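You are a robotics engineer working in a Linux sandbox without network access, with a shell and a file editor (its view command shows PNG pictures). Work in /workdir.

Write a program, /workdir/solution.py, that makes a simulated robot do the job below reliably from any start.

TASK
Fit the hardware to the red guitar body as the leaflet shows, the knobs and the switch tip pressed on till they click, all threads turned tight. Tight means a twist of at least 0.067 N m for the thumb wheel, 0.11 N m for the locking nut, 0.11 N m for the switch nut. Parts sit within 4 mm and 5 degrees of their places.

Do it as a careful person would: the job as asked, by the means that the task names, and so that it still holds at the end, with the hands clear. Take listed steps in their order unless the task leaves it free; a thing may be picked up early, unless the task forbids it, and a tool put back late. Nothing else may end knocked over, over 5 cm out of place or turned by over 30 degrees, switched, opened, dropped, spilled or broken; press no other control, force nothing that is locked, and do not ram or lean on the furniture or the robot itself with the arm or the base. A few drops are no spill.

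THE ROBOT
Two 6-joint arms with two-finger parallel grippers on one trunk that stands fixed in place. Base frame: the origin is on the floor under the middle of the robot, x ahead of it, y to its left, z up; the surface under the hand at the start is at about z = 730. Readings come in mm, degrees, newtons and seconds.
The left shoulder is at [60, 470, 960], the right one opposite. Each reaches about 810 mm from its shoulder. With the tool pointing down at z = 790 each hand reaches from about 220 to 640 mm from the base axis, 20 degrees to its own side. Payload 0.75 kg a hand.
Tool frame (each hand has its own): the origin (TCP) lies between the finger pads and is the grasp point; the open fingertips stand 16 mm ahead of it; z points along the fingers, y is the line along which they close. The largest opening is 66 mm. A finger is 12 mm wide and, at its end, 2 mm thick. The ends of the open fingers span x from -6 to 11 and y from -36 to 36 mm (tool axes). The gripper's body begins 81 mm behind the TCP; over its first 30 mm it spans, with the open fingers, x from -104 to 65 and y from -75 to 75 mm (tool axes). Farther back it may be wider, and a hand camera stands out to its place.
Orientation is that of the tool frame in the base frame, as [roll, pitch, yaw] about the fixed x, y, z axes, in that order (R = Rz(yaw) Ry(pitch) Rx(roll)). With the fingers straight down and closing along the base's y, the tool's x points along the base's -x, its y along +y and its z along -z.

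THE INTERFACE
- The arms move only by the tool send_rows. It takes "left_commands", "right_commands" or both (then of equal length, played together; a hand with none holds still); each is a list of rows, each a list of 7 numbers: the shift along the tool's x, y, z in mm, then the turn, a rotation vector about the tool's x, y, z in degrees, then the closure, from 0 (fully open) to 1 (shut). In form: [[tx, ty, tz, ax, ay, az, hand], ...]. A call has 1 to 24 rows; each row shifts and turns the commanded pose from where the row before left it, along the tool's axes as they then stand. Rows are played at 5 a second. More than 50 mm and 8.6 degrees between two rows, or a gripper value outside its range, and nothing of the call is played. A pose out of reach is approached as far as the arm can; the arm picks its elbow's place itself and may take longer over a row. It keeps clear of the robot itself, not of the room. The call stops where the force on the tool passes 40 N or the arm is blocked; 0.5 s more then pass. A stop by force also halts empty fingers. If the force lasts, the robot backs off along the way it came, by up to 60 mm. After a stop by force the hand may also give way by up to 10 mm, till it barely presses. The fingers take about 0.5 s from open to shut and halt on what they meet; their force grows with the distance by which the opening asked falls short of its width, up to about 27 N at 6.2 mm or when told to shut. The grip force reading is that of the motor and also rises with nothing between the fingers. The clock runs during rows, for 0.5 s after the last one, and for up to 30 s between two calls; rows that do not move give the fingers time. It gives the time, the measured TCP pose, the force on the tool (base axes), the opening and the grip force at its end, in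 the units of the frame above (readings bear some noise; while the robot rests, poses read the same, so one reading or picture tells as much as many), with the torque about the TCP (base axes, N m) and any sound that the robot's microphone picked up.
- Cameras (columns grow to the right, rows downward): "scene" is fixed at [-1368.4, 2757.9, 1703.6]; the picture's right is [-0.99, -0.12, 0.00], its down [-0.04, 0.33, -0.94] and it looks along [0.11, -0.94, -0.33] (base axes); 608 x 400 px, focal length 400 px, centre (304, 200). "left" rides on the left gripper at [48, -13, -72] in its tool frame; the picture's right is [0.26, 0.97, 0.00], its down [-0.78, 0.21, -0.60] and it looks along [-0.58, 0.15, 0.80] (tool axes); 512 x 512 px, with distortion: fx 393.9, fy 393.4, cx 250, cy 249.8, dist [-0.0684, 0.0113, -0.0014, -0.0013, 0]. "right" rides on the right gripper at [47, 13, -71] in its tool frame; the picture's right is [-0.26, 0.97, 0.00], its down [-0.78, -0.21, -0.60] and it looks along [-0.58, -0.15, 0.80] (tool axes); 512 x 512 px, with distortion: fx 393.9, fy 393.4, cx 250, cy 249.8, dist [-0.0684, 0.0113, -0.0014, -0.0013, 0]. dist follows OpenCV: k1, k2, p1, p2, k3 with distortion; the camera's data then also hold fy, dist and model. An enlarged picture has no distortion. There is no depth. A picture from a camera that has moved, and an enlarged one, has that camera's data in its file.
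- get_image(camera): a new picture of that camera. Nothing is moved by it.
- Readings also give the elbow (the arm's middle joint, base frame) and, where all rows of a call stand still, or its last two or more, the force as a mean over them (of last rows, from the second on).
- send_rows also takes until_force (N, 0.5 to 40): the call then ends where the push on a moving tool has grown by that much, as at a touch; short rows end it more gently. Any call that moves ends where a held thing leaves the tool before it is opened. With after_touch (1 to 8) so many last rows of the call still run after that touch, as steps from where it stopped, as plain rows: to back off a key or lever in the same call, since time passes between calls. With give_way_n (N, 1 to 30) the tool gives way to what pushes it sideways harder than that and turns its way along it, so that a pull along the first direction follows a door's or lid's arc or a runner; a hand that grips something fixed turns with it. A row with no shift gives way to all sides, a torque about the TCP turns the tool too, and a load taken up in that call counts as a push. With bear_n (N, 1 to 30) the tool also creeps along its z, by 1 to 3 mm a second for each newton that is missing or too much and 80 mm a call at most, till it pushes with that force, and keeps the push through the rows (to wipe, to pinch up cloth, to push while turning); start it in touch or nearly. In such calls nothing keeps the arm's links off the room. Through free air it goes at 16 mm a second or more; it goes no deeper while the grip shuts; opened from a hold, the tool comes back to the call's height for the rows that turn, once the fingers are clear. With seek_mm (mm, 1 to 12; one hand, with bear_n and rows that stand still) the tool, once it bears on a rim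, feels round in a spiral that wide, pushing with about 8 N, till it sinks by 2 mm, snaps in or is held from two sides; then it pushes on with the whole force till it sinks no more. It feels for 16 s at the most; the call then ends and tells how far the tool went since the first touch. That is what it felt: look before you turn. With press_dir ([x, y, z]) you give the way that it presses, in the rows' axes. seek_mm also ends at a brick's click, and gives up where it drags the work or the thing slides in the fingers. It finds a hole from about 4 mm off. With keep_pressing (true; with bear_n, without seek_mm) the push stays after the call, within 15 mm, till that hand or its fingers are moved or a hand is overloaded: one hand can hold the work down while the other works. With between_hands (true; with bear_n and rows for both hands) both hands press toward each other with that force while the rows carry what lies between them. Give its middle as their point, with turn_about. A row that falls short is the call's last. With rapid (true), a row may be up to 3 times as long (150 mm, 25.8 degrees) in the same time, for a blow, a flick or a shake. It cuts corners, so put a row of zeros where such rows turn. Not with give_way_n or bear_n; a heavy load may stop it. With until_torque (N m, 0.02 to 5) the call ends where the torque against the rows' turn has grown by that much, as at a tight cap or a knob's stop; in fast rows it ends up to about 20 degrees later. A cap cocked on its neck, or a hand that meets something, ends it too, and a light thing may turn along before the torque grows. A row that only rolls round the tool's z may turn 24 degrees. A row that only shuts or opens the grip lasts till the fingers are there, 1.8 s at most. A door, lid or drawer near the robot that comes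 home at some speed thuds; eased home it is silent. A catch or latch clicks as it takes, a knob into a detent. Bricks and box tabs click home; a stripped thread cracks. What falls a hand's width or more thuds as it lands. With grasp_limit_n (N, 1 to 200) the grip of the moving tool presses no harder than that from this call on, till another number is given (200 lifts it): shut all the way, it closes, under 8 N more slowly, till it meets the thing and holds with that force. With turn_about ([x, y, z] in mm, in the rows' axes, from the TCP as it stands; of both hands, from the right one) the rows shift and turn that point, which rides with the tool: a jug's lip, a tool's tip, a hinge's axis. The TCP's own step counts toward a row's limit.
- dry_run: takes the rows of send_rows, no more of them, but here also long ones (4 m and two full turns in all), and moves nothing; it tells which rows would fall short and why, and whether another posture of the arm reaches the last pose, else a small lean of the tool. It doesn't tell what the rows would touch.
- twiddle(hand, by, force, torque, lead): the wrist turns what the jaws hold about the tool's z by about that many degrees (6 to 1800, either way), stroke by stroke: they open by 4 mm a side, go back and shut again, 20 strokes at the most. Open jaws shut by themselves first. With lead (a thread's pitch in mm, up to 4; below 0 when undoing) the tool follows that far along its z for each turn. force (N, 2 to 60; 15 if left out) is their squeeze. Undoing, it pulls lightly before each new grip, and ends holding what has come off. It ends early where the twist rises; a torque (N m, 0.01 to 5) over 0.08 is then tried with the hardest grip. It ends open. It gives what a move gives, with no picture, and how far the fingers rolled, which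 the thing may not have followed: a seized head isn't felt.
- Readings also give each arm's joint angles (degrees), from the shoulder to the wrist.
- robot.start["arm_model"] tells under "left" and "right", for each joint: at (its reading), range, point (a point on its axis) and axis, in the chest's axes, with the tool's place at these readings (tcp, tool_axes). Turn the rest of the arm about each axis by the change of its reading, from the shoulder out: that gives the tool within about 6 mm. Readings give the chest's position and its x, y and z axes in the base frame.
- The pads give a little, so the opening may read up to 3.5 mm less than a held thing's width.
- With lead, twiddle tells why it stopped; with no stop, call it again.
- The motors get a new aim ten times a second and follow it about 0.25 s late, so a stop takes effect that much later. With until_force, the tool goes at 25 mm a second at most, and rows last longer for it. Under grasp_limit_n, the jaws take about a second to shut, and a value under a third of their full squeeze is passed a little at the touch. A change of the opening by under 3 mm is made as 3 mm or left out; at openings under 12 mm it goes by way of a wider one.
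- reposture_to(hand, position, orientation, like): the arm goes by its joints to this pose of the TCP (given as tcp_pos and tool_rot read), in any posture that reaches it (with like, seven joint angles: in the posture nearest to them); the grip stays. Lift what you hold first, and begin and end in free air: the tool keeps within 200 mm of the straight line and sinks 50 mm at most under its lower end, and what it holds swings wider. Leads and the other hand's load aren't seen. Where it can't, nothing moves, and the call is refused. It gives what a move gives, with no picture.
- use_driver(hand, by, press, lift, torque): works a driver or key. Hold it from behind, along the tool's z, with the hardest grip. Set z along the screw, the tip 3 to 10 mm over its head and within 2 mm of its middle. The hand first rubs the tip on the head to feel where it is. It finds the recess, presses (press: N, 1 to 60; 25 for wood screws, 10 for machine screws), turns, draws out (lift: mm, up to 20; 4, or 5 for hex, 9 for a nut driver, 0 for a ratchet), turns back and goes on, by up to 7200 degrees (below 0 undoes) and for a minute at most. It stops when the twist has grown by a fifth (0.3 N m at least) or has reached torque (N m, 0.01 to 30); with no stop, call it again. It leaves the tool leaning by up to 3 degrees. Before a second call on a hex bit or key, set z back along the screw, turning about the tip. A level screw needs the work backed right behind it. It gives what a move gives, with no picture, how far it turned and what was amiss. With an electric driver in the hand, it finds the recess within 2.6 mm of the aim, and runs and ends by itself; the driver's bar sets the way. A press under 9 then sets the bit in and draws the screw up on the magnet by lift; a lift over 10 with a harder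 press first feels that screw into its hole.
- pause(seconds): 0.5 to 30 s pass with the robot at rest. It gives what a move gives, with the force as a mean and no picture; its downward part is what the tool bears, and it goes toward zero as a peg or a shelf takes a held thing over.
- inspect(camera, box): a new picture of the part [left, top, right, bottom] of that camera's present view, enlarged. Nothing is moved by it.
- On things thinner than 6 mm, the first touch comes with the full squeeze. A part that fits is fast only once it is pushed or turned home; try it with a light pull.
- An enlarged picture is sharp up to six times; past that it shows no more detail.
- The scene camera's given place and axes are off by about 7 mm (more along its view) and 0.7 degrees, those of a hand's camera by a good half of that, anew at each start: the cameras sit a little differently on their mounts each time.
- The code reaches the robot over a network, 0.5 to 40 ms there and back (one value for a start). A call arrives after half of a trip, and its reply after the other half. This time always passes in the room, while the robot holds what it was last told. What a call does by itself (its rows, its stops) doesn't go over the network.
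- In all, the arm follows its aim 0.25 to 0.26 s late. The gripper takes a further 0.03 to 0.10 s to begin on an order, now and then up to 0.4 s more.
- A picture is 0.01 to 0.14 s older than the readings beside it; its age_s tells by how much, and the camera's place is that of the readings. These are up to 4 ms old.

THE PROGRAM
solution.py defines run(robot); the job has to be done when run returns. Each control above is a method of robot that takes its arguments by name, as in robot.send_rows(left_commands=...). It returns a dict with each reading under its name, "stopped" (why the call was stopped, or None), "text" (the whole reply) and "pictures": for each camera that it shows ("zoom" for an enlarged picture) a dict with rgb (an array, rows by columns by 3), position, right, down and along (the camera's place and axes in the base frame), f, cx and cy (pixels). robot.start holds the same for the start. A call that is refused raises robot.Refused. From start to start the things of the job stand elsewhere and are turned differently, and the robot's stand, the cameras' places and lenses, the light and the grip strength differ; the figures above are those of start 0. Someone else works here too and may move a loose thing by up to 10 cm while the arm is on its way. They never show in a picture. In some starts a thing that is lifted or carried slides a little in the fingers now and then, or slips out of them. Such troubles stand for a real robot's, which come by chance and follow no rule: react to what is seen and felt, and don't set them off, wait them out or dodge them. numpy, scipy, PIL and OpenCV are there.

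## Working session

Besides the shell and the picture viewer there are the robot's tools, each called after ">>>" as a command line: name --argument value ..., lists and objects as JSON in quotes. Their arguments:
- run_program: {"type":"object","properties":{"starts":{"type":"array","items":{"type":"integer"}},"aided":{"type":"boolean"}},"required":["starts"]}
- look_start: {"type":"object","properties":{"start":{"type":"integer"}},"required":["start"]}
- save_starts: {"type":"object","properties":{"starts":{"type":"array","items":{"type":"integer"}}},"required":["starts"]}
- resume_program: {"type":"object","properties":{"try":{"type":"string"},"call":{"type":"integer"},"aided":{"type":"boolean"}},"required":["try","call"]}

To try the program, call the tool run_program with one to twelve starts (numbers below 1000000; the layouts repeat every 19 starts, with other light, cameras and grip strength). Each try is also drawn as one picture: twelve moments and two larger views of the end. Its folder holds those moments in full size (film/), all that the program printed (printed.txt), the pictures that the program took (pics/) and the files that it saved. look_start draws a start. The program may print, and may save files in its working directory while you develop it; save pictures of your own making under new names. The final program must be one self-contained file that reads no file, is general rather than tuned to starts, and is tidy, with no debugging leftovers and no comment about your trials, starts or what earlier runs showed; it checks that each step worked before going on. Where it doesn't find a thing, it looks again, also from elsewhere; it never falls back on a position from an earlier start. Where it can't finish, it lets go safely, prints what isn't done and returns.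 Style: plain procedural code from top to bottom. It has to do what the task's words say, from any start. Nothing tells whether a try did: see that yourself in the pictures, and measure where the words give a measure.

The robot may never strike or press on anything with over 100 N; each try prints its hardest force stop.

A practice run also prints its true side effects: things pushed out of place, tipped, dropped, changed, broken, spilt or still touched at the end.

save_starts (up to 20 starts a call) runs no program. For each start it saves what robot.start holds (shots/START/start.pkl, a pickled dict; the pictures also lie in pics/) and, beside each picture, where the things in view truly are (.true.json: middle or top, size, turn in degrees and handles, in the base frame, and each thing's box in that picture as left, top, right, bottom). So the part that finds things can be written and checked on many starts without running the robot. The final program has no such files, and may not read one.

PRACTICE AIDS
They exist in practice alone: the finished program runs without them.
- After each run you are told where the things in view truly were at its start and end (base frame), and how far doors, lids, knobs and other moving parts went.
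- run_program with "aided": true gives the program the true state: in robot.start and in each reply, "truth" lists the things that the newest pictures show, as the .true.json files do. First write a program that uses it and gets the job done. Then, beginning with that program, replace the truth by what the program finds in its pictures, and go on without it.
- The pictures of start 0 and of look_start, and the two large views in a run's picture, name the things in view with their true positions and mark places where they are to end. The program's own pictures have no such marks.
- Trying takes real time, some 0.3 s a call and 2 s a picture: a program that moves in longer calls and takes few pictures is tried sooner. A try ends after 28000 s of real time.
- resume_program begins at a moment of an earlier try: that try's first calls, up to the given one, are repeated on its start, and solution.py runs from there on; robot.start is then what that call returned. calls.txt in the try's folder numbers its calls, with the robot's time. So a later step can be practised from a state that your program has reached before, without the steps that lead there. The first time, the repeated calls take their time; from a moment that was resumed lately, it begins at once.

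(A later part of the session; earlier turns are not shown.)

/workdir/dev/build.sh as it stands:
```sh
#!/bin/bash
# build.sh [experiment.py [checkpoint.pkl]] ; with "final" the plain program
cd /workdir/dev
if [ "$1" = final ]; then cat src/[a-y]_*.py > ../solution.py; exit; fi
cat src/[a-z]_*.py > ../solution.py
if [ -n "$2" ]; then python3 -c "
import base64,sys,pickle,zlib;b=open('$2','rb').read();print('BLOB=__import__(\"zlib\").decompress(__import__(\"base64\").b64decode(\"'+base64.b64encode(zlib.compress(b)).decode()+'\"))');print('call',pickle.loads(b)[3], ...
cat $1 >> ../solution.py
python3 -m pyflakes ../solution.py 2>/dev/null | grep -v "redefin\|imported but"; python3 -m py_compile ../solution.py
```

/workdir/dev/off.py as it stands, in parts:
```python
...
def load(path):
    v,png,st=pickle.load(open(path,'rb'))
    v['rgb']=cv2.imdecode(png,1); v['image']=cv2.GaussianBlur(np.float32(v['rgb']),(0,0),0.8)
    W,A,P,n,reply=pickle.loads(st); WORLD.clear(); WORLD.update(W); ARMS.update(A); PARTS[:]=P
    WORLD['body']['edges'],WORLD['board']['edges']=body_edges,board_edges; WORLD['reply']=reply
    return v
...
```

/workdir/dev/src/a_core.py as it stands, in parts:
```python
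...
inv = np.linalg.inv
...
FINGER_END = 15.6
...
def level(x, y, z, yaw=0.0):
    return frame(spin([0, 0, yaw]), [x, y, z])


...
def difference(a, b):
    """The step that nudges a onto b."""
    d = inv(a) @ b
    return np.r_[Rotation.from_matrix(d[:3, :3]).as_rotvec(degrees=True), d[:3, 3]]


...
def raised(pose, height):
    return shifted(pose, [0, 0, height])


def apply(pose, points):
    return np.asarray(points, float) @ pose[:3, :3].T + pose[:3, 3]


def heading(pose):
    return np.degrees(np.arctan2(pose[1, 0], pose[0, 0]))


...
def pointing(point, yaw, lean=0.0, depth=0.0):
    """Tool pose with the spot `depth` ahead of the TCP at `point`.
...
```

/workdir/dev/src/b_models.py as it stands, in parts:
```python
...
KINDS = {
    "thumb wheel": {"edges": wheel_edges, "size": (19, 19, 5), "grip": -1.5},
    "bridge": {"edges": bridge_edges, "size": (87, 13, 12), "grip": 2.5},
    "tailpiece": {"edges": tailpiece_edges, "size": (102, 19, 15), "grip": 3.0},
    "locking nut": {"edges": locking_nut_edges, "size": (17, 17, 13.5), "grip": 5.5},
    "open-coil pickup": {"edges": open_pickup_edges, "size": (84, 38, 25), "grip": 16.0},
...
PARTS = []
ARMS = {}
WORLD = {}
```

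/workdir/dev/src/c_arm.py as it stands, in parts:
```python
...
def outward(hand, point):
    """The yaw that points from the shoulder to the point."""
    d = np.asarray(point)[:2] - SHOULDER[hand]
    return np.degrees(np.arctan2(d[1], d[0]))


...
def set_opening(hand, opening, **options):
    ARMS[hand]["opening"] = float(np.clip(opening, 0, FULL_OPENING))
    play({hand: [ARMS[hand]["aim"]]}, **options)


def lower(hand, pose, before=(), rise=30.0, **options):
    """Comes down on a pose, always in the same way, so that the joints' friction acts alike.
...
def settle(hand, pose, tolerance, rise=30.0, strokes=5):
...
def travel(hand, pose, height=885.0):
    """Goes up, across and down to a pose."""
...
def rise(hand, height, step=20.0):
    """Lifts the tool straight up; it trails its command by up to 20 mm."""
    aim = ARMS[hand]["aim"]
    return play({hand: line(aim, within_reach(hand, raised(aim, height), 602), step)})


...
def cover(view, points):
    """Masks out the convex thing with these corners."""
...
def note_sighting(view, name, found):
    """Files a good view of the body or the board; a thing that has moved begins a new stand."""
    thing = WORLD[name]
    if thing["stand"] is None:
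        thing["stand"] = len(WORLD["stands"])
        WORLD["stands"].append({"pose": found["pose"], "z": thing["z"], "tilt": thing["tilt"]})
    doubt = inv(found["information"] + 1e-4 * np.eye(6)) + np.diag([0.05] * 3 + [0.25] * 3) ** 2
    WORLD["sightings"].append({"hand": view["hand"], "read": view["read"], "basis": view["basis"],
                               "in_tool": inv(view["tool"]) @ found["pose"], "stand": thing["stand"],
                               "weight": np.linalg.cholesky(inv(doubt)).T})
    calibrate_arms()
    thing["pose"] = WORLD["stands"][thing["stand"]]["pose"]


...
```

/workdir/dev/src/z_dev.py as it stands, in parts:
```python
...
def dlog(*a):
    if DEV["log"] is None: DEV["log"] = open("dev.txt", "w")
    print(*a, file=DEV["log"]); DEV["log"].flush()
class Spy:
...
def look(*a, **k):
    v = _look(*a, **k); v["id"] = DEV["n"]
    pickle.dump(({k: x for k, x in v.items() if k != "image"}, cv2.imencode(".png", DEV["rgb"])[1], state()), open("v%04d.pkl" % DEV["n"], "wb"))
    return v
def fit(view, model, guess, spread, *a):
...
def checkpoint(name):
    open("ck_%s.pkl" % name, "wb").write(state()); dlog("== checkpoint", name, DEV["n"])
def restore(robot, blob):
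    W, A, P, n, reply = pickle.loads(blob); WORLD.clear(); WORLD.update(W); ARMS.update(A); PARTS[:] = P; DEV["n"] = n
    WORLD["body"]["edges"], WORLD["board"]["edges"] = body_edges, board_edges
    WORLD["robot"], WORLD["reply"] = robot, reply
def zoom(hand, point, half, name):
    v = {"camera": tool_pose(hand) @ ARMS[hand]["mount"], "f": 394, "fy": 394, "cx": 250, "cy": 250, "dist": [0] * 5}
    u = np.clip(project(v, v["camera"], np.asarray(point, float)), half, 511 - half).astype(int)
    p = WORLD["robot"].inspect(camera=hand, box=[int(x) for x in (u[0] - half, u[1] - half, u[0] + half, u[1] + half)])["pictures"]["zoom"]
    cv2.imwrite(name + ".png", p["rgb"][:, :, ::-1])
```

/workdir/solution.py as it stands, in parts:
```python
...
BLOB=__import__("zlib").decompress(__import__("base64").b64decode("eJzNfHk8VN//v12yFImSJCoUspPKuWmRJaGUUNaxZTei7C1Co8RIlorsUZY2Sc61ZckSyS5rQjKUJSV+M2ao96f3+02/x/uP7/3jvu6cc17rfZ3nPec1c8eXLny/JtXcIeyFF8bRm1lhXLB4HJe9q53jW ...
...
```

```bash
cd /workdir/dev; cat src/z_dev.py x6.py x3.py off.py mont.py
```

```text
# ================================================================== development only
import pickle, os, sys, time
np.set_printoptions(precision=2, suppress=True, linewidth=220)
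DEV = {"n": 0, "k": 0, "log": None, "views": []}
def dlog(*a):
    if DEV["log"] is None: DEV["log"] = open("dev.txt", "w")
    print(*a, file=DEV["log"]); DEV["log"].flush()
class Spy:
    def __init__(self, robot): self.r = robot; self.start = robot.start; self.Refused = robot.Refused
    def __getattr__(self, name):
        def f(**kw):
            r = getattr(self.r, name)(**kw); DEV["n"] += 1
            if "time_s" in r and "right_tcp_pos" in r:
                with open("calls.pkl", "ab") as fh: pickle.dump((DEV["n"], name, kw, {k: v for k, v in r.items() if k not in ("pictures", "truth")}), fh)
                hs = [h for h in HANDS if h + "_commands" in kw or kw.get("hand") == h] or ["right"]
                ex = {k: v for k, v in r.items() if not (k.startswith(("left_", "right_", "chest")) or k in ("text", "pictures", "truth", "stopped", "time_s", "stops so far") or k.startswith("stopped") or "allow a turn" in k)}
                dlog("#%d %.0fs" % (DEV["n"], r["time_s"]), name if name != "send_rows" else "", {k: v for k, v in kw.items() if "commands" not in k} or "",
                     *["%s %s F%s Mz%s o%s/%s" % (h[0], r[h + "_tcp_pos"], r[h + "_wrist_force"], r[h + "_moment"][2], r[h + "_opening"], r[h + "_finger_force"]) for h in hs], r["stopped"] or "", ex or "")
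            if "pictures" in r and name == "get_image": DEV["rgb"] = r["pictures"][kw["camera"]]["rgb"]
            if "truth" in r: DEV["truth"] = r["truth"]
            return r
        return f
_look, _fit = look, fit
def look(*a, **k):
    v = _look(*a, **k); v["id"] = DEV["n"]
    pickle.dump(({k: x for k, x in v.items() if k != "image"}, cv2.imencode(".png", DEV["rgb"])[1], state()), open("v%04d.pkl" % DEV["n"], "wb"))
    return v
def fit(view, model, guess, spread, *a):
    f = _fit(view, model, guess, spread, *a)
    C = inv(f["pose"]) @ view["camera"]; E = model(C[:3, 3]); E = E[in_sight(view, C, E[:, :3])]
    im = np.uint8(view["image"][:, :, ::-1]); im[cv2.Canny(view["mask"] * 255, 50, 100) > 0] = (255, 128, 0)
    if len(E):
        u, n = edge_normals(view, C, E); d, ok = nearest_edges(view, E, u, n, 2); ok &= np.abs(d) < 1.2
        for q, k in zip(u, ok): cv2.circle(im, (int(q[0] * 16), int(q[1] * 16)), 14, (0, 220, 0) if k else (255, 0, 255), -1, cv2.LINE_AA, 4)
    DEV["k"] += 1; name = "f%04d_%d" % (view.get("id", 0), DEV["k"]); cv2.imwrite(name + ".jpg", im)
    dlog("   ", name, model.__name__[:-6], f["count"], "%.2f" % f["share"], difference(guess, f["pose"]), f["pose"][:3, 3], "%.1f" % heading(f["pose"]))
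    return f
def state():
    W = {k: v for k, v in WORLD.items() if k not in ("robot", "reply")}
    for k in ("body", "board"): W[k] = {a: b for a, b in W[k].items() if a != "edges"}
    return pickle.dumps((W, ARMS, PARTS, DEV["n"], {k: v for k, v in WORLD["reply"].items() if k != "pictures"}))
def checkpoint(name):
    open("ck_%s.pkl" % name, "wb").write(state()); dlog("== checkpoint", name, DEV["n"])
def restore(robot, blob):
    W, A, P, n, reply = pickle.loads(blob); WORLD.clear(); WORLD.update(W); ARMS.update(A); PARTS[:] = P; DEV["n"] = n
    WORLD["body"]["edges"], WORLD["board"]["edges"] = body_edges, board_edges
    WORLD["robot"], WORLD["reply"] = robot, reply
def zoom(hand, point, half, name):
    v = {"camera": tool_pose(hand) @ ARMS[hand]["mount"], "f": 394, "fy": 394, "cx": 250, "cy": 250, "dist": [0] * 5}
    u = np.clip(project(v, v["camera"], np.asarray(point, float)), half, 511 - half).astype(int)
    p = WORLD["robot"].inspect(camera=hand, box=[int(x) for x in (u[0] - half, u[1] - half, u[0] + half, u[1] + half)])["pictures"]["zoom"]
    cv2.imwrite(name + ".png", p["rgb"][:, :, ::-1])
def say(): dlog("BODY", WORLD["body"]["pose"][:3, 3], "%.1f" % heading(WORLD["body"]["pose"]), WORLD["body"]["pose"][:3, 2] * 57.3)
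def cal():
    for hand, y in (("left", 330), ("right", -450)):
        travel(hand, pointing([290, y, 940], 0))
        dlog(calibrate_camera(hand), ARMS[hand]["mount"][:3, 3])
    v = look("right")
    f = sight(v, "board", level(520, -425, BOARD_Z), 130, range(-36, 37, 3)); note_sighting(v, "board", f)
    for spot, dist, yaw, lean in (((-50, 0), 260, 0, 0), ((-70, 30), 200, 60, 0), ((-60, -30), 200, -50, 0), ((40, 0), 220, 0, 15)):
        B = WORLD["board"]["pose"]
        travel("right", viewpoint("right", apply(B, [*spot, 0]), dist, yaw, lean))
        v = look("right"); f = fit(v, board_edges, B, [1.5, 1.5, 4, 10, 10, 6], (14, 10, 7, 5, 4, 3, 2, 2))
        if f["share"] < .6: f = sight(v, "board", B, 30, range(-6, 7, 3))
        note_sighting(v, "board", f); dlog(ARMS["right"]["errors"], WORLD["board"]["pose"][:3, 3])
    G = level(557, 5, BODY_Z)
    for hand, spot, dist, yaw, lean in (("right", (-20, -70), 280, 40, 0), ("right", (-20, -90), 210, 85, 0), ("right", (-20, -80), 210, 10, 10),
       ("left", (-40, 20), 300, -30, 0), ("left", (-60, 50), 220, 10, 0), ("left", (-60, 30), 220, -80, 0), ("left", (-20, 10), 200, -45, 20)):
        if hand == "left" and WORLD["reply"]["right_tcp_pos"][1] > -300: travel("right", pointing([290, -350, 940], 0))
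        travel(hand, viewpoint(hand, apply(G, [*spot, 0]), dist, yaw, lean))
        v = look(hand); f = sight(v, "body", G, 60, range(-15, 16, 3))
        if f: note_sighting(v, "body", f); G = WORLD["body"]["pose"]
        dlog(ARMS[hand]["errors"], G[:3, 3], heading(G))
    checkpoint("cal")
def run(robot):
    begin(Spy(robot)); cal()
    drag("left", level(503, 24, BODY_Z, 6.5)); travel("left", pointing([290, 330, 940], 0))
    h = "right"; look_at_body(h); say()
    drag(h, level(435, -16, BODY_Z, 24)); look_at_body(h); say()
    checkpoint("half")
def say(): dlog("BODY", WORLD["body"]["pose"][:3, 3], "%.1f" % heading(WORLD["body"]["pose"]), WORLD["body"]["pose"][:3, 2] * 57.3)
def run(robot):
    restore(Spy(robot), BLOB)
    travel("left", pointing([290, 330, 940], 0))
    h = "right"
    shove(h, (-43, -35), 180, level(485, -8, BODY_Z, -1.5)); look_at_body(h); say()
    shove(h, (27, -180), 0, level(513, 21, BODY_Z, 19)); look_at_body(h); say()
    checkpoint("half")
    shove(h, (-43, -35), 180, level(343, -35, BODY_Z, 11)); look_at_body(h); say()
    checkpoint("station")
# offline helpers: load the sources and a saved view
import glob,pickle,cv2,numpy as np
src="".join(open(f).read() for f in sorted(glob.glob('/workdir/dev/src/[a-y]_*.py')))
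dlog=print; exec(src)
np.set_printoptions(precision=2,suppress=True,linewidth=200)
def load(path):
    v,png,st=pickle.load(open(path,'rb'))
    v['rgb']=cv2.imdecode(png,1); v['image']=cv2.GaussianBlur(np.float32(v['rgb']),(0,0),0.8)
    W,A,P,n,reply=pickle.loads(st); WORLD.clear(); WORLD.update(W); ARMS.update(A); PARTS[:]=P
    WORLD['body']['edges'],WORLD['board']['edges']=body_edges,board_edges; WORLD['reply']=reply
    return v
def draw(view,model,pose,scale=1,box=None):
    C=inv(pose)@view['camera']; E=model(C[:3,3]); E=E[in_sight(view,C,E[:,:3])]
    im=np.ascontiguousarray(view['rgb'][:,:,::-1]); x0=y0=0
    if box is not None: x0,y0,x1,y1=box; im=im[y0:y1,x0:x1]
    im=cv2.resize(im,None,fx=scale,fy=scale,interpolation=cv2.INTER_CUBIC)
    if len(E):
        u,n=edge_normals(view,C,E); d,ok=nearest_edges(view,E,u,n,2); ok&=np.abs(d)<1.2
        for q,k in zip((u-[x0,y0]+.5)*scale-.5,ok): cv2.circle(im,(int(q[0]*16),int(q[1]*16)),16,(0,220,0) if k else (255,0,255),-1,cv2.LINE_AA,4)
    return im
def calls(run):
    out=[]; fh=open('/workdir/runs/%s/calls.pkl'%run,'rb')
    while True:
        try: out.append(pickle.load(fh))
        except EOFError: return out
def plot(x,y,title='',c=None,lines=False,size=(400,300)):
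    im=np.full((size[1],size[0],3),255,np.uint8); x,y=np.asarray(x,float),np.asarray(y,float)
    lo=np.array([x.min(),y.min()]); sp=np.array([np.ptp(x),np.ptp(y)])+1e-9
    f=lambda a,b:(int(35+(a-lo[0])/sp[0]*(size[0]-45)),int(size[1]-20-(b-lo[1])/sp[1]*(size[1]-40)))
    for k in (0,1):
        st=10**np.floor(np.log10(sp[k]/3)); st*=1 if sp[k]/st<8 else 2 if sp[k]/st<16 else 5
        for t in np.arange(np.ceil(lo[k]/st),(lo[k]+sp[k])/st)*st:
            p=f(t,lo[1]) if k==0 else f(lo[0],t); q=f(t,lo[1]+sp[1]) if k==0 else f(lo[0]+sp[0],t)
            cv2.line(im,p,q,(220,)*3); cv2.putText(im,'%g'%round(t,4),(p[0]-8,p[1]+14) if k==0 else (1,p[1]+4),0,.35,(0,0,0))
    c=np.arange(len(x)) if c is None else np.asarray(c,float); col=cv2.applyColorMap(np.uint8(255*(c-c.min())/(np.ptp(c)+1e-9))[:,None],cv2.COLORMAP_JET)[:,0]
    for i in range(len(x)):
        cv2.circle(im,f(x[i],y[i]),2,tuple(map(int,col[i])),-1)
        if lines and i: cv2.line(im,f(x[i-1],y[i-1]),f(x[i],y[i]),(150,)*3)
    cv2.putText(im,title,(40,13),0,.45,(0,0,0)); return im
def grid(ims,cols,out='/workdir/pics/m1.png'):
    ims=list(ims)
    while len(ims)%cols: ims.append(np.zeros_like(ims[0]))
    cv2.imwrite(out,np.vstack([np.hstack(ims[i:i+cols]) for i in range(0,len(ims),cols)]))
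import sys,cv2,numpy as np
def mont(files,out,cols=3,size=512):
    ims=[]
    for f in files:
        im=cv2.imread(f) if isinstance(f,str) else f
        im=cv2.resize(im,(size,size),interpolation=cv2.INTER_AREA if im.shape[0]>size else cv2.INTER_CUBIC)
        if isinstance(f,str): cv2.putText(im,f.split('/')[-1][:-4],(4,14),0,0.5,(255,0,255),1)
        ims.append(im)
    while len(ims)%cols: ims.append(np.zeros_like(ims[0]))
    cv2.imwrite(out,np.vstack([np.hstack(ims[i:i+cols]) for i in range(0,len(ims),cols)]))
if __name__=='__main__':
    mont(sys.argv[4:],sys.argv[1],int(sys.argv[2]),int(sys.argv[3]))
```

```bash
cd /workdir; ls start0 start0/pics shots shots/0 shots/0/pics runs/021_start6 pics; python3 - <<'E'
import json,glob
f=sorted(glob.glob('/workdir/shots/6/pics/*scene.true.json'))
print(f)
d=json.load(open(f[0]))
for t in (d if isinstance(d,list) else d.get('things',d)): print(t)
E
```

```text
pics:
all_left.png
all_right.png
leaf1.png
m1.png
m2.png

runs/021_start6:
calls.pkl
calls.txt
ck_half.pkl
ck_station.pkl
dev.txt
f0051_1.jpg
f0051_2.jpg
f0051_3.jpg
f0060_4.jpg
f0060_5.jpg
f0060_6.jpg
f0075_7.jpg
f0075_8.jpg
f0075_9.jpg
film
film.png
pics
printed.txt
solution.py
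v0051.pkl
v0060.pkl
v0075.pkl

shots:
0
1
10
11
12
13
14
15
16
17
18
2
3
4
5
6
7
8
9

shots/0:
pics
start.pkl

shots/0/pics:
000_left.json
000_left.png
000_left.true.json
000_right.json
000_right.png
000_right.true.json
000_scene.json
000_scene.png
000_scene.true.json

start0:
pics

start0/pics:
000_left.json
000_left.png
000_right.json
000_right.png
000_scene.json
000_scene.png
['/workdir/shots/6/pics/000_scene.true.json']
{'name': 'open-coil pickup', 'centre': [498.0, 245.0, 742.0], 'size': [38.0, 84.0, 25.0], 'yaw': -79.0, 'tilt': 0, 'foot_top_z': [730.0, 755.0], 'box': [87, 227, 100, 231]}
{'name': 'pickup ring', 'centre': [635.0, -379.0, 749.0], 'size': [47.0, 94.0, 7.0], 'yaw': -84.0, 'tilt': 0, 'foot_top_z': [746.0, 753.0]}
{'name': 'covered pickup', 'centre': [496.0, 328.0, 742.0], 'size': [38.0, 84.0, 25.0], 'yaw': -98.0, 'tilt': 0, 'foot_top_z': [730.0, 755.0], 'box': [81, 230, 95, 235]}
{'name': 'pickup ring', 'centre': [645.0, -479.0, 749.0], 'size': [47.0, 94.0, 7.0], 'yaw': -84.0, 'tilt': 0, 'foot_top_z': [746.0, 753.0]}
{'name': 'guitar bridge', 'centre': [676.0, 243.0, 736.0], 'size': [13.0, 87.0, 12.0], 'yaw': -70.0, 'tilt': 0, 'foot_top_z': [730.0, 742.0]}
{'name': 'tailpiece', 'centre': [690.0, 343.0, 737.0], 'size': [19.0, 102.0, 15.0], 'yaw': -123.0, 'tilt': 0, 'foot_top_z': [730.0, 745.0]}
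{'name': 'switch washer', 'centre': [544.0, -369.0, 748.0], 'size': [35.0, 33.0, 2.0], 'yaw': -84.0, 'tilt': 0, 'foot_top_z': [747.0, 749.0]}
{'name': 'thumb wheel', 'centre': [483.0, -361.0, 749.0], 'size': [19.0, 18.0, 5.0], 'yaw': -84.0, 'tilt': 0, 'foot_top_z': [747.0, 752.0]}
{'name': 'locking nut', 'centre': [494.0, -472.0, 746.0], 'size': [17.0, 17.0, 14.0], 'yaw': -84.0, 'tilt': 0, 'foot_top_z': [739.0, 752.0]}
{'name': 'thumb wheel', 'centre': [488.0, -416.0, 749.0], 'size': [19.0, 18.0, 5.0], 'yaw': -84.0, 'tilt': 0, 'foot_top_z': [747.0, 752.0]}
{'name': 'locking nut', 'centre': [500.0, -528.0, 746.0], 'size': [17.0, 17.0, 14.0], 'yaw': -84.0, 'tilt': 0, 'foot_top_z': [739.0, 752.0]}
{'name': 'volume knob', 'centre': [423.0, -367.0, 747.0], 'size': [26.0, 26.0, 16.0], 'yaw': -84.0, 'tilt': 0, 'foot_top_z': [739.0, 755.0]}
{'name': 'volume knob', 'centre': [434.0, -478.0, 747.0], 'size': [26.0, 26.0, 16.0], 'yaw': -84.0, 'tilt': 0, 'foot_top_z': [739.0, 755.0]}
{'name': 'tone knob', 'centre': [429.0, -422.0, 747.0], 'size': [26.0, 26.0, 16.0], 'yaw': -84.0, 'tilt': 0, 'foot_top_z': [739.0, 755.0]}
{'name': 'tone knob', 'centre': [440.0, -534.0, 747.0], 'size': [26.0, 26.0, 16.0], 'yaw': -84.0, 'tilt': 0, 'foot_top_z': [739.0, 755.0]}
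{'name': 'switch nut', 'centre': [551.0, -438.0, 751.0], 'size': [20.0, 19.0, 8.0], 'yaw': -84.0, 'tilt': 0, 'foot_top_z': [747.0, 755.0]}
```

View /workdir/start0/pics/000_left.png

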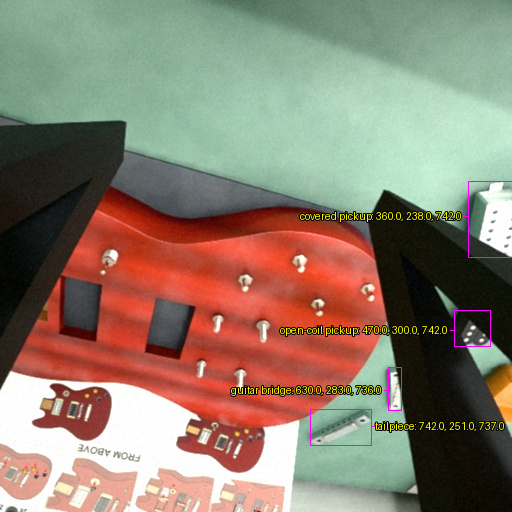

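View /workdir/start0/pics/000_right.png

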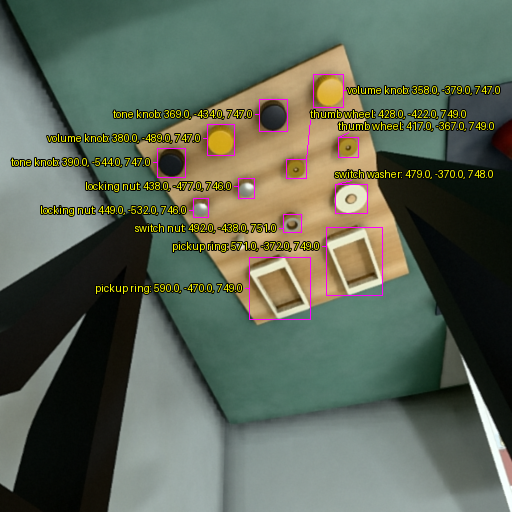

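View /workdir/pics/leaf1.png

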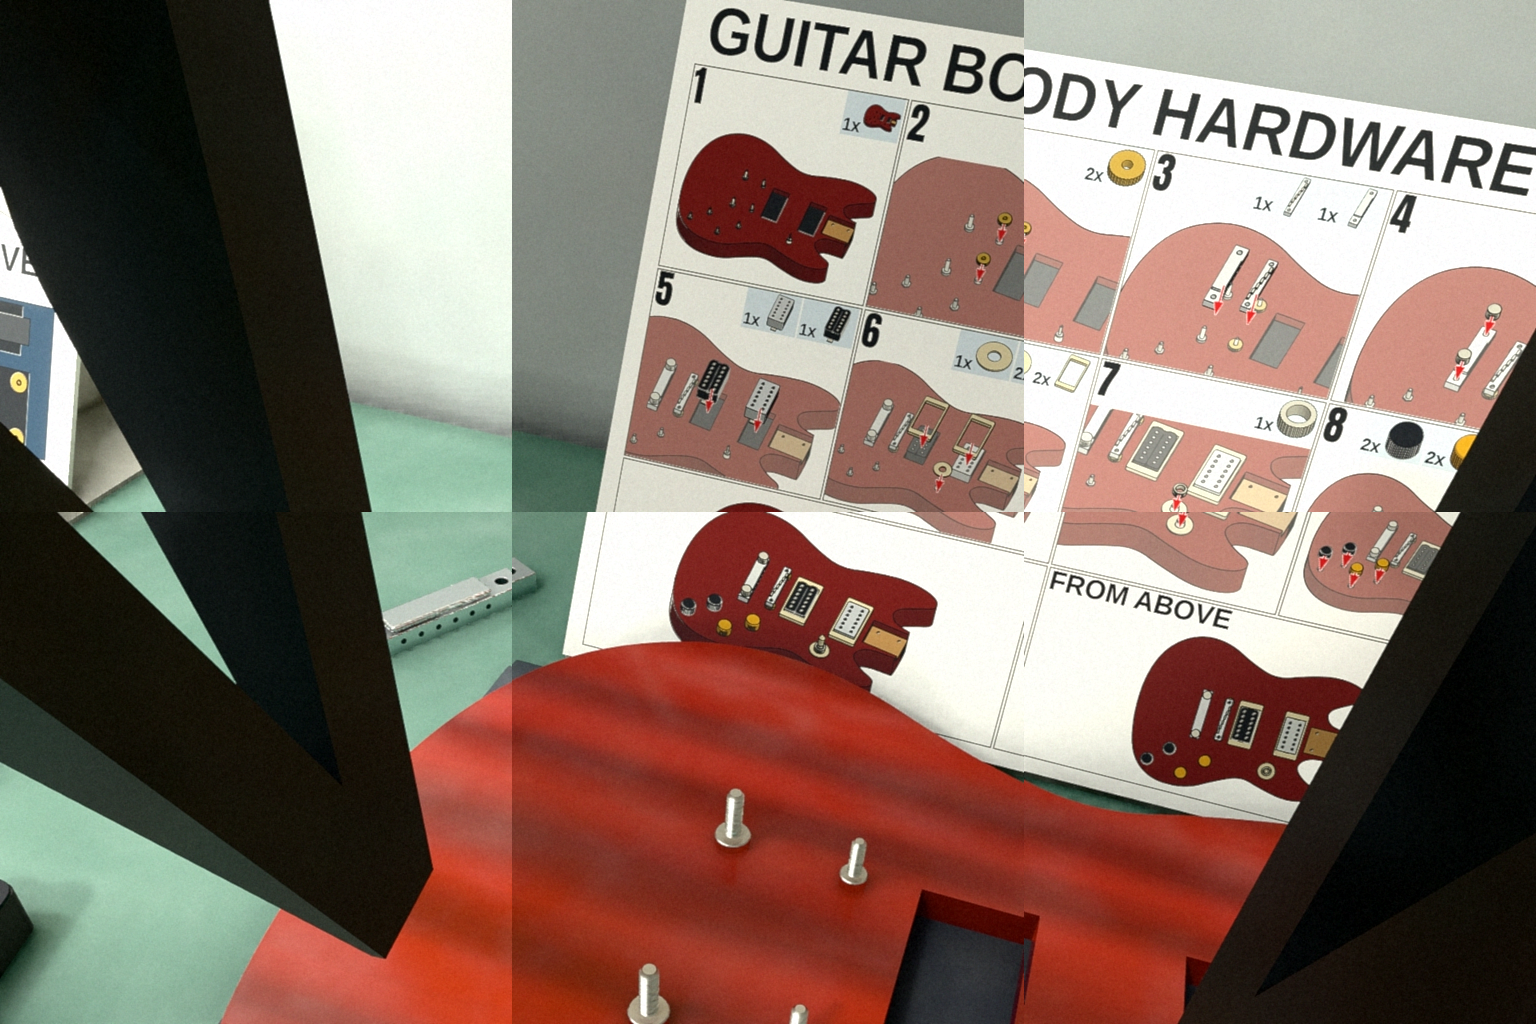

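View /workdir/runs/021_start6/film.png

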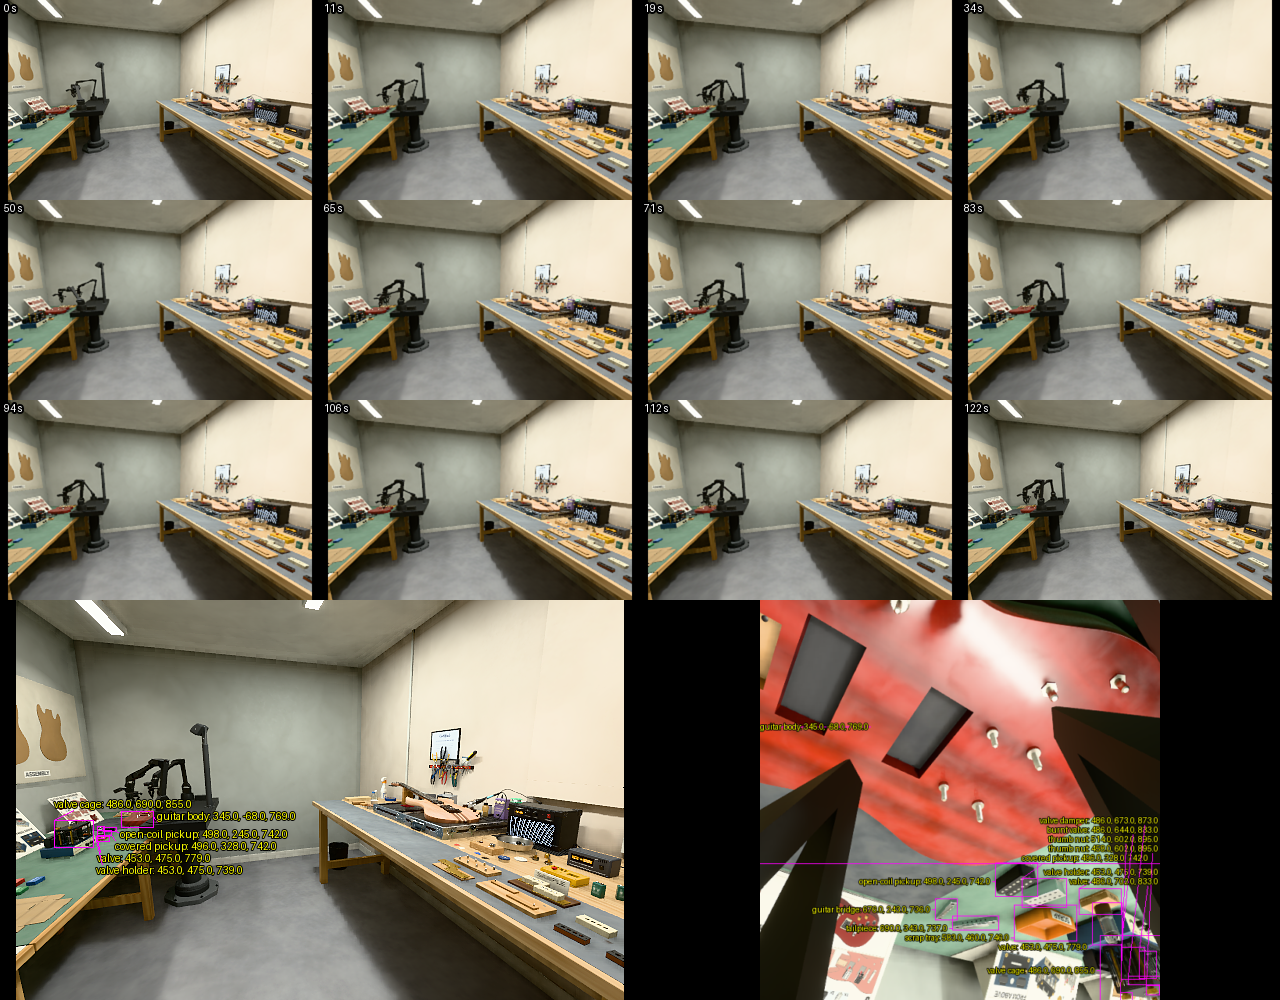

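```bash
cd /workdir; cat runs/021_start6/dev.txt | cut -c1-220; cat runs/021_start6/printed.txt | head -50
```

```text
#39 61s   l [288.3, 332.2, 941.2] F[0.9, -0.1, 2.6] Mz0.01 o66.0/0.0  
#40 65s   r [523.5, -27.2, 828.1] F[-4.9, -5.8, 1.5] Mz-0.07 o0.0/20.1  
#41 67s   r [528.4, -25.3, 806.8] F[1.5, 1.6, 1.9] Mz-0.06 o0.0/20.7  
#42 68s   r [526.7, -27.0, 804.4] F[1.3, 1.8, 2.6] Mz-0.08 o0.0/20.0  
#43 70s   r [526.8, -26.8, 786.3] F[-8.7, -8.3, 3.4] Mz-0.05 o0.0/20.8  
#44 71s   r [527.4, -27.3, 785.2] F[12.4, 10.8, -1.7] Mz-0.13 o0.0/20.4  
       19 [ 8.43 -0.75 -3.3 ] [-0.29 -1.4   0.89] lag [-8.57  0.6   2.72]
#45 73s   r [518.4, -32.9, 787.6] F[7.0, -10.8, 3.2] Mz0.05 o0.0/20.2  
       13 [17.   -2.45 -0.43] [ 1.57 -3.23  5.19] lag [-57.39  42.56  -9.84]
#46 74s   r [501.2, -36.6, 788.4] F[30.1, 14.0, 2.0] Mz-0.03 o0.0/19.8  
       8 [17.93 -2.32  1.39] [ 0.7  -4.16  6.34] lag [-65.39  40.98  -9.  ]
#47 76s   r [477.8, -41.0, 787.4] F[26.3, 10.1, 4.9] Mz-0.07 o0.0/19.6  
       2 [12.4  -2.72  1.74] [-0.01 -4.17  6.62] lag [-63.23  37.34  -6.92]
#48 77s   r [456.1, -44.4, 786.0] F[26.5, 10.2, 7.2] Mz-0.06 o0.0/20.6  
       -3 [ 8.96 -2.16  1.64] [-0.53 -3.96  6.65] lag [-61.54  34.33  -5.33]
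#49 80s   r [461.9, -49.3, 847.6] F[1.3, 2.8, -4.5] Mz-0.01 o0.0/20.3  
#50 83s   r [400.3, -89.6, 929.7] F[1.4, 1.3, 2.4] Mz-0.01 o65.7/0.2  
    f0051_1 body 371 0.99 [ 0.12  0.04  1.92 -2.37 -0.83  0.89] [491.66  -5.81 778.89] -2.6
    f0051_2 body 371 0.98 [ 0.12  0.04 -4.07  7.53 -1.1   0.88] [491.66  -5.81 778.88] -2.6
    f0051_3 body 359 0.24 [ 1.08  0.79  4.47 -3.9   0.7   1.5 ] [512.75  -7.05 779.5 ] -3.0
BODY [491.66  -5.81 778.88] -2.6 [ 0.04 -0.12 57.3 ]
#52 86s   r [490.7, -186.8, 829.5] F[1.0, 0.8, 3.2] Mz-0.03 o0.0/20.5  
#53 87s   r [490.8, -187.7, 798.4] F[1.7, 0.5, 3.5] Mz-0.06 o0.0/20.0  
#54 89s   r [489.8, -188.3, 782.3] F[1.0, 1.2, 1.8] Mz-0.01 o0.0/20.7  
#55 90s   r [493.8, -186.9, 782.0] F[-10.4, -4.7, 8.6] Mz0.02 o0.0/20.2  
       20 [-5.6   1.69 -0.93] [-0.05  0.26 -0.44] lag [ 5.21 -1.38  0.61]
#56 91s   r [508.8, -182.5, 784.2] F[-21.8, -11.0, 11.2] Mz0.0 o0.0/20.9  
       20 [-12.51  -5.14   1.33] [-0.18  2.34 -0.59] lag [14.79  1.27  9.2 ]
#57 92s   r [518.8, -177.4, 786.0] F[4.2, 1.5, 0.5] Mz-0.06 o0.0/0.0 stopped in row 4 (right hand): the force on the tool passed its limit at 40 N (the readings are from after the stop); the commanded pose is now the mea
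#58 94s   r [507.3, -182.0, 856.9] F[0.7, 0.9, -4.1] Mz0.01 o0.0/0.1  
#59 97s   r [360.6, -106.0, 934.4] F[0.9, 1.0, 2.0] Mz0.04 o66.0/0.0  
    f0060_4 body 370 0.99 [ 0.1   0.03 -0.03 -2.01 -2.47  0.55] [501.93  -1.51 778.55] 1.0
    f0060_5 body 370 0.99 [ 0.1   0.04 -3.03 10.59 -1.54  0.53] [501.93  -1.52 778.53] 1.0
    f0060_6 body 362 0.31 [ 0.11 -2.09 -3.32 11.55 -0.09  0.21] [490.15  -1.7  778.21] 0.7
BODY [501.93  -1.52 778.55] 1.0 [ 0.03 -0.09 57.3 ]
== checkpoint half 60
#61 100s   r [471.0, -34.3, 830.0] F[0.7, 1.6, 2.9] Mz-0.02 o0.0/20.5  
#62 102s   r [470.5, -37.0, 795.3] F[4.8, 5.7, 1.0] Mz-0.02 o0.0/20.5  
#63 103s   r [472.8, -37.6, 800.6] F[2.9, 2.6, 1.1] Mz-0.01 o0.0/20.3  
#64 105s   r [472.7, -33.6, 792.1] F[-1.2, -1.0, 3.7] Mz-0.01 o0.0/20.3  
#65 106s   r [467.3, -37.0, 786.2] F[-6.2, -8.0, 2.2] Mz0.0 o0.0/20.4  
       2 [ 3.57 -1.02  0.57] [-0.18 -0.3   0.45] lag [-3.87  1.   -1.07]
#66 108s   r [458.6, -42.0, 787.1] F[7.8, -6.3, -2.2] Mz-0.05 o0.0/20.2  
       -4 [14.93 -0.59  2.45] [ 0.15 -2.82  4.95] lag [-50.51  31.94  -4.91]
#67 110s   r [438.0, -47.8, 786.5] F[26.0, 13.0, 1.3] Mz-0.05 o0.0/20.7  
       -8 [15.01 -0.59  2.79] [-0.59 -3.5   5.85] lag [-57.57  30.41  -4.61]
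#68 111s   r [408.4, -52.5, 786.5] F[27.2, 12.0, 5.3] Mz-0.08 o0.0/20.2  
       -8 [7.01 0.82 2.87] [-0.6  -2.99  5.44] lag [-56.62  27.47  -6.02]
#69 112s   r [379.6, -56.3, 785.4] F[21.5, 7.8, 5.1] Mz-0.06 o0.0/20.4  
       -8 [-0.19  3.06  1.85] [-0.59 -2.77  5.16] lag [-52.47  23.04  -6.39]
#70 114s   r [354.1, -60.7, 784.9] F[20.3, 7.5, 6.8] Mz0.0 o0.0/20.3  
       -8 [-4.1   4.66  1.42] [-0.56 -2.57  4.53] lag [-48.04  18.13  -6.84]
#71 115s   r [335.2, -67.0, 784.6] F[19.8, 8.7, 5.7] Mz-0.01 o0.0/20.6  
       -8 [-1.29  4.28  1.23] [-0.96 -2.8   4.58] lag [-48.25  14.36  -7.28]
#72 116s   r [316.7, -74.1, 784.6] F[22.4, 9.9, 6.8] Mz-0.15 o0.0/20.2  
       -8 [1.88 3.09 1.33] [-1.19 -3.11  4.91] lag [-50.25  11.58  -7.93]
#73 119s   r [322.1, -79.0, 851.8] F[0.1, 0.6, -5.0] Mz0.03 o0.0/20.2  
#74 122s   r [268.8, -128.8, 931.2] F[0.7, 0.9, 3.4] Mz-0.04 o65.9/0.1  
    f0075_7 body 374 0.95 [ 0.1  -0.87 -0.11 -1.24 -0.69 -0.49] [345.72 -29.83 777.51] 7.9
    f0075_8 body 374 0.95 [ 0.07 -0.87 -3.11  8.72 -0.62 -0.49] [345.71 -29.84 777.51] 7.9
    f0075_9 body 371 0.21 [ 0.53  3.92  2.12  4.88  0.63 -1.5 ] [371.78 -26.57 776.5 ] 7.1
BODY [345.7  -29.84 777.51] 7.9 [-0.84 -0.21 57.29]
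== checkpoint station 75
```

```bash
cd /workdir/dev; cat > src/f_pick.py <<'E'


# ------------------------------------------------------------------ picking

def upright(pose):
    return level(*pose[:3, 3], heading(pose))


def box_corners(kind):
    x, y, z = KINDS[kind]["size"]
    return np.array([(i * x / 2, j * y / 2, k * z) for i in (-1, 1) for j in (-1, 1) for k in (0, 1)])


def behind_held(view):
    """The view without the part that the hand holds."""
    view = {**view, "mask": view["mask"].copy()}
    part = ARMS[view["hand"]]["holds"]
    if part:
        cover(view, apply(view["tool"] @ part["in_tool"], box_corners(part["kind"])))
    return view


def refit(view, name, guess):
    """The pose of the body or the board as this view shows it, or None."""
    found = fit(behind_held(view), WORLD[name]["edges"], guess, [1, 1, 2, 5, 5, 3], (14, 10, 7, 5, 4, 3, 2, 2))
    return found["pose"] if found["count"] > 40 and found["share"] > 0.6 else None


def fit_part(view, part, guess, spread, reaches=(9, 7, 5, 3, 2, 2)):
    found = fit(view, KINDS[part["kind"]]["edges"], guess, spread, reaches)
    return found["pose"] if found["count"] > 12 and found["share"] > 0.65 else None
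E
cat > x7.py <<'E'
def run(robot):
    restore(Spy(robot), BLOB)
    h = "right"; part = PARTS[0]; K = KINDS[part["kind"]]; arm = ARMS[h]
    B = WORLD["board"]["pose"]; P = B @ level(*part["slot"])
    yaw = outward(h, P[:3, 3])
    def grasp(P): return pointing(P[:3, 3] + [0, 0, K["grip"]], yaw, 0, FINGER_END) @ level(-1, 0, 0)
    arm["opening"] = 44
    travel(h, raised(grasp(P), 40))
    for up in (12, 0, None):
        v = look(h); B = refit(v, "board", B)
        P = fit_part(v, part, B @ level(*part["slot"]), [.3, .3, .3, 3, 3, .3]); dlog("in tool", (inv(v["tool"]) @ P)[:3, 3], (inv(v["tool"]) @ P)[:3, 2] * 57.3)
        if up: settle(h, raised(grasp(P), up), 0.8)
        elif up == 0: lower(h, grasp(P), rise=12)
    zoom(h, P[:3, 3], 100, "z0")
    checkpoint("pre")
    set_opening(h, 0)
    v = look(h); B = refit(v, "board", B)
    P = fit_part(v, part, B @ level(*part["slot"]), [.3, .3, .3, 3, 3, .3]); dlog("in tool", (inv(v["tool"]) @ P)[:3, 3], (inv(v["tool"]) @ P)[:3, 2] * 57.3)
    part["in_tool"] = inv(v["tool"]) @ P; part["taken"] = True; arm["holds"] = part
    rise(h, 50, 8)
    v = look(h); P = fit_part(v, part, v["tool"] @ part["in_tool"], [2, 2, 1, 3, 3, 1]); dlog("in tool", (inv(v["tool"]) @ P)[:3, 3], (inv(v["tool"]) @ P)[:3, 2] * 57.3)
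    zoom(h, P[:3, 3], 100, "z1")
    checkpoint("held")
    G = WORLD["body"]["pose"]
    def over(G, z):
        T = G @ level(*part["spot"], z); T = T @ level(0, 0, 0, outward(h, T[:3, 3]) - heading(T @ inv(part["in_tool"]) @ level(0, 0, 0, 180)))
        return T @ inv(part["in_tool"])
    travel(h, over(G, 55))
    for z in (30, 25, None):
        v = look(h); G = refit(v, "body", G)
        P = fit_part(v, part, v["tool"] @ part["in_tool"], [2, 2, 1, 3, 3, 1]); dlog("in tool", (inv(v["tool"]) @ P)[:3, 3], (inv(v["tool"]) @ P)[:3, 2] * 57.3)
        dlog("on body", (inv(G) @ v["tool"] @ part["in_tool"])[:3, 3], (inv(G) @ v["tool"] @ part["in_tool"])[:3, 2] * 57.3)
        if z: settle(h, over(G, z), 0.4, 20)
    WORLD["G"] = G
    zoom(h, P[:3, 3], 100, "z2")
    checkpoint("over")
E
./build.sh x7.py ../runs/021_start6/ck_station.pkl
```

```text
call 75
```

>>> resume_program --try "021_start6" --call 75

```text
start 6: the program crashed; ended at 126 s after 2 calls; force stops 1, the hardest at 40 N; side effects: none; picture: runs/022_start6/film.png
truly, at the start (base frame, mm): open-coil pickup middle [498.0, 245.0, 742.0], turned -79.0 degrees; pickup ring middle [635.0, -379.0, 749.0], turned -84.0 degrees; covered pickup middle [496.0, 328.0, 742.0], turned -98.0 degrees; pickup ring middle [645.0, -479.0, 749.0], turned -84.0 degrees; guitar bridge middle [676.0, 243.0, 736.0], turned -70.0 degrees; tailpiece middle [690.0, 343.0, 737.0], turned -123.0 degrees; switch washer middle [544.0, -369.0, 748.0], turned -84.0 degrees; thumb wheel middle [483.0, -361.0, 749.0], turned -84.0 degrees; locking nut middle [494.0, -472.0, 746.0], turned -84.0 degrees; thumb wheel middle [488.0, -416.0, 749.0], turned -84.0 degrees; locking nut middle [500.0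, -528.0, 746.0], turned -84.0 degrees; volume knob middle [423.0, -367.0, 747.0], turned -84.0 degrees; volume knob middle [434.0, -478.0, 747.0], turned -84.0 degrees; tone knob middle [429.0, -422.0, 747.0], turned -84.0 degrees; tone knob middle [440.0, -534.0, 747.0], turned -84.0 degrees; switch nut middle [551.0, -438.0, 751.0], turned -84.0 degrees
truly, at the end (base frame, mm): open-coil pickup middle [498.0, 245.0, 742.0], turned -79.0 degrees; pickup ring middle [635.0, -379.0, 749.0], turned -84.0 degrees; covered pickup middle [496.0, 328.0, 742.0], turned -98.0 degrees; pickup ring middle [645.0, -479.0, 749.0], turned -84.0 degrees; switch washer middle [544.0, -369.0, 748.0], turned -84.0 degrees; thumb wheel middle [483.0, -361.0, 749.0], turned -84.0 degrees; thumb wheel middle [488.0, -416.0, 749.0], turned -84.0 degrees; volume knob middle [423.0, -367.0, 747.0], turned -84.0 degrees; tone knob middle [429.0, -422.0, 747.0], turned -84.0 degrees; parts board middle [551.0, -438.0, 740.0], turned -84.0 degrees; valve middle [453.0, 475.0, 779.0], turned -90.0 degrees; valve holder middle [453.0, 475.0, 739.0], turned -90.0 degrees; guitar body middle [345.0, -68.0, 769.0], turned -82.0 degrees; valve cage middle [486.0, 690.0, 855.0], turned -90.0 degrees
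Traceback (most recent call last):
  File "solution.py", line 935, in run
    P = fit_part(v, part, B @ level(*part["slot"]), [.3, .3, .3, 3, 3, .3]); dlog("in tool", (inv(v["tool"]) @ P)[:3, 3], (inv(v["tool"]) @ P)[:3, 2] * 57.3)
                          ~~^~~~~~~~~~~~~~~~~~~~~~
ValueError: matmul: Input operand 0 does not have enough dimensions (has 0, gufunc core with signature (n?,k),(k,m?)->(n?,m?) requires 1)
```

```bash
cd /workdir; cat runs/022_start6/dev.txt | cut -c1-220; ls runs/022_start6; python3 dev/mont.py pics/m1.png 1 900 runs/022_start6/f*.jpg
```

```text
#76 126s   r [482.4, -351.3, 800.9] F[1.2, 0.2, 3.7] Mz-0.05 o43.9/0.1  
    f0077_1 board 348 0.25 [ 0.49  0.08 -0.51 -0.12 -1.28 -0.4 ] [ 553.98 -429.81  738.94] 6.3
calls.pkl
calls.txt
dev.txt
f0077_1.jpg
film
film.png
pics
printed.txt
solution.py
v0077.pkl
```

View /workdir/pics/m1.png

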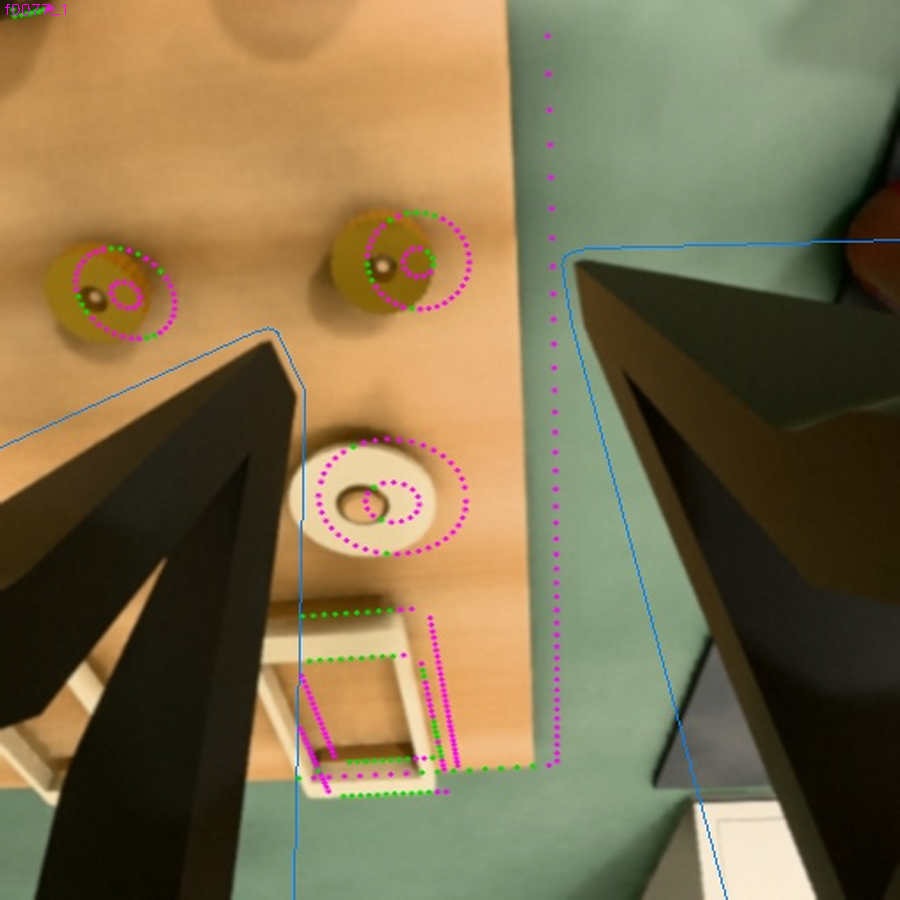

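```bash
cd /workdir/dev; python3 - <<'E'
exec(open('off.py').read())
v=load('../runs/022_start6/v0077.pkl')
print(WORLD['board']['pose'][:3,3],[s['pose'][:3,3] for s in WORLD['stands']])
print(ARMS['right']['errors'],ARMS['left']['errors'])
f=fit(v,board_edges,WORLD['stands'][0]['pose'],[1,1,2,5,5,3],(14,10,7,5,4,3,2,2));print(f['share'],difference(WORLD['stands'][0]['pose'],f['pose']))
E
```

```text
[ 553.95 -428.52  739.34] [array([ 554.45, -437.18,  738.87]), array([562.67,   7.63, 778.72]), array([491.65,  -5.81, 778.87]), array([501.92,  -1.51, 778.54]), array([345.7 , -29.84, 777.51])]
[-1.04  0.36 -0.3   2.8  -0.83 -0.19  0.07 -0.07 -0.05 -0.15 -2.96] [-0.69  0.1  -0.13  1.37 -0.54 -0.01 -0.07 -0.16  0.11 -0.03 -0.78]
0.9383116883116883 [-0.03 -0.08 -0.01  0.45 -0.17 -0.07]
```

```bash
cd /workdir/dev; python3 - <<'E'
s=open('src/c_arm.py').read()
s=s.replace('''    thing["pose"] = WORLD["stands"][thing["stand"]]["pose"]
''','''    for thing in (WORLD["body"], WORLD["board"]):
        if thing["stand"] is not None:
            thing["pose"] = WORLD["stands"][thing["stand"]]["pose"]
''')
open('src/c_arm.py','w').write(s)
s=open('src/z_dev.py').read()
s=s.replace('''    WORLD["robot"], WORLD["reply"] = robot, reply
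''','''    WORLD["robot"], WORLD["reply"] = robot, reply
    if "fixed" not in WORLD: WORLD["fixed"] = 1; WORLD["board"]["pose"] = WORLD["stands"][WORLD["board"]["stand"]]["pose"]
''')
open('src/z_dev.py','w').write(s)
E
./build.sh x7.py ../runs/021_start6/ck_station.pkl
```

```text
call 75
```

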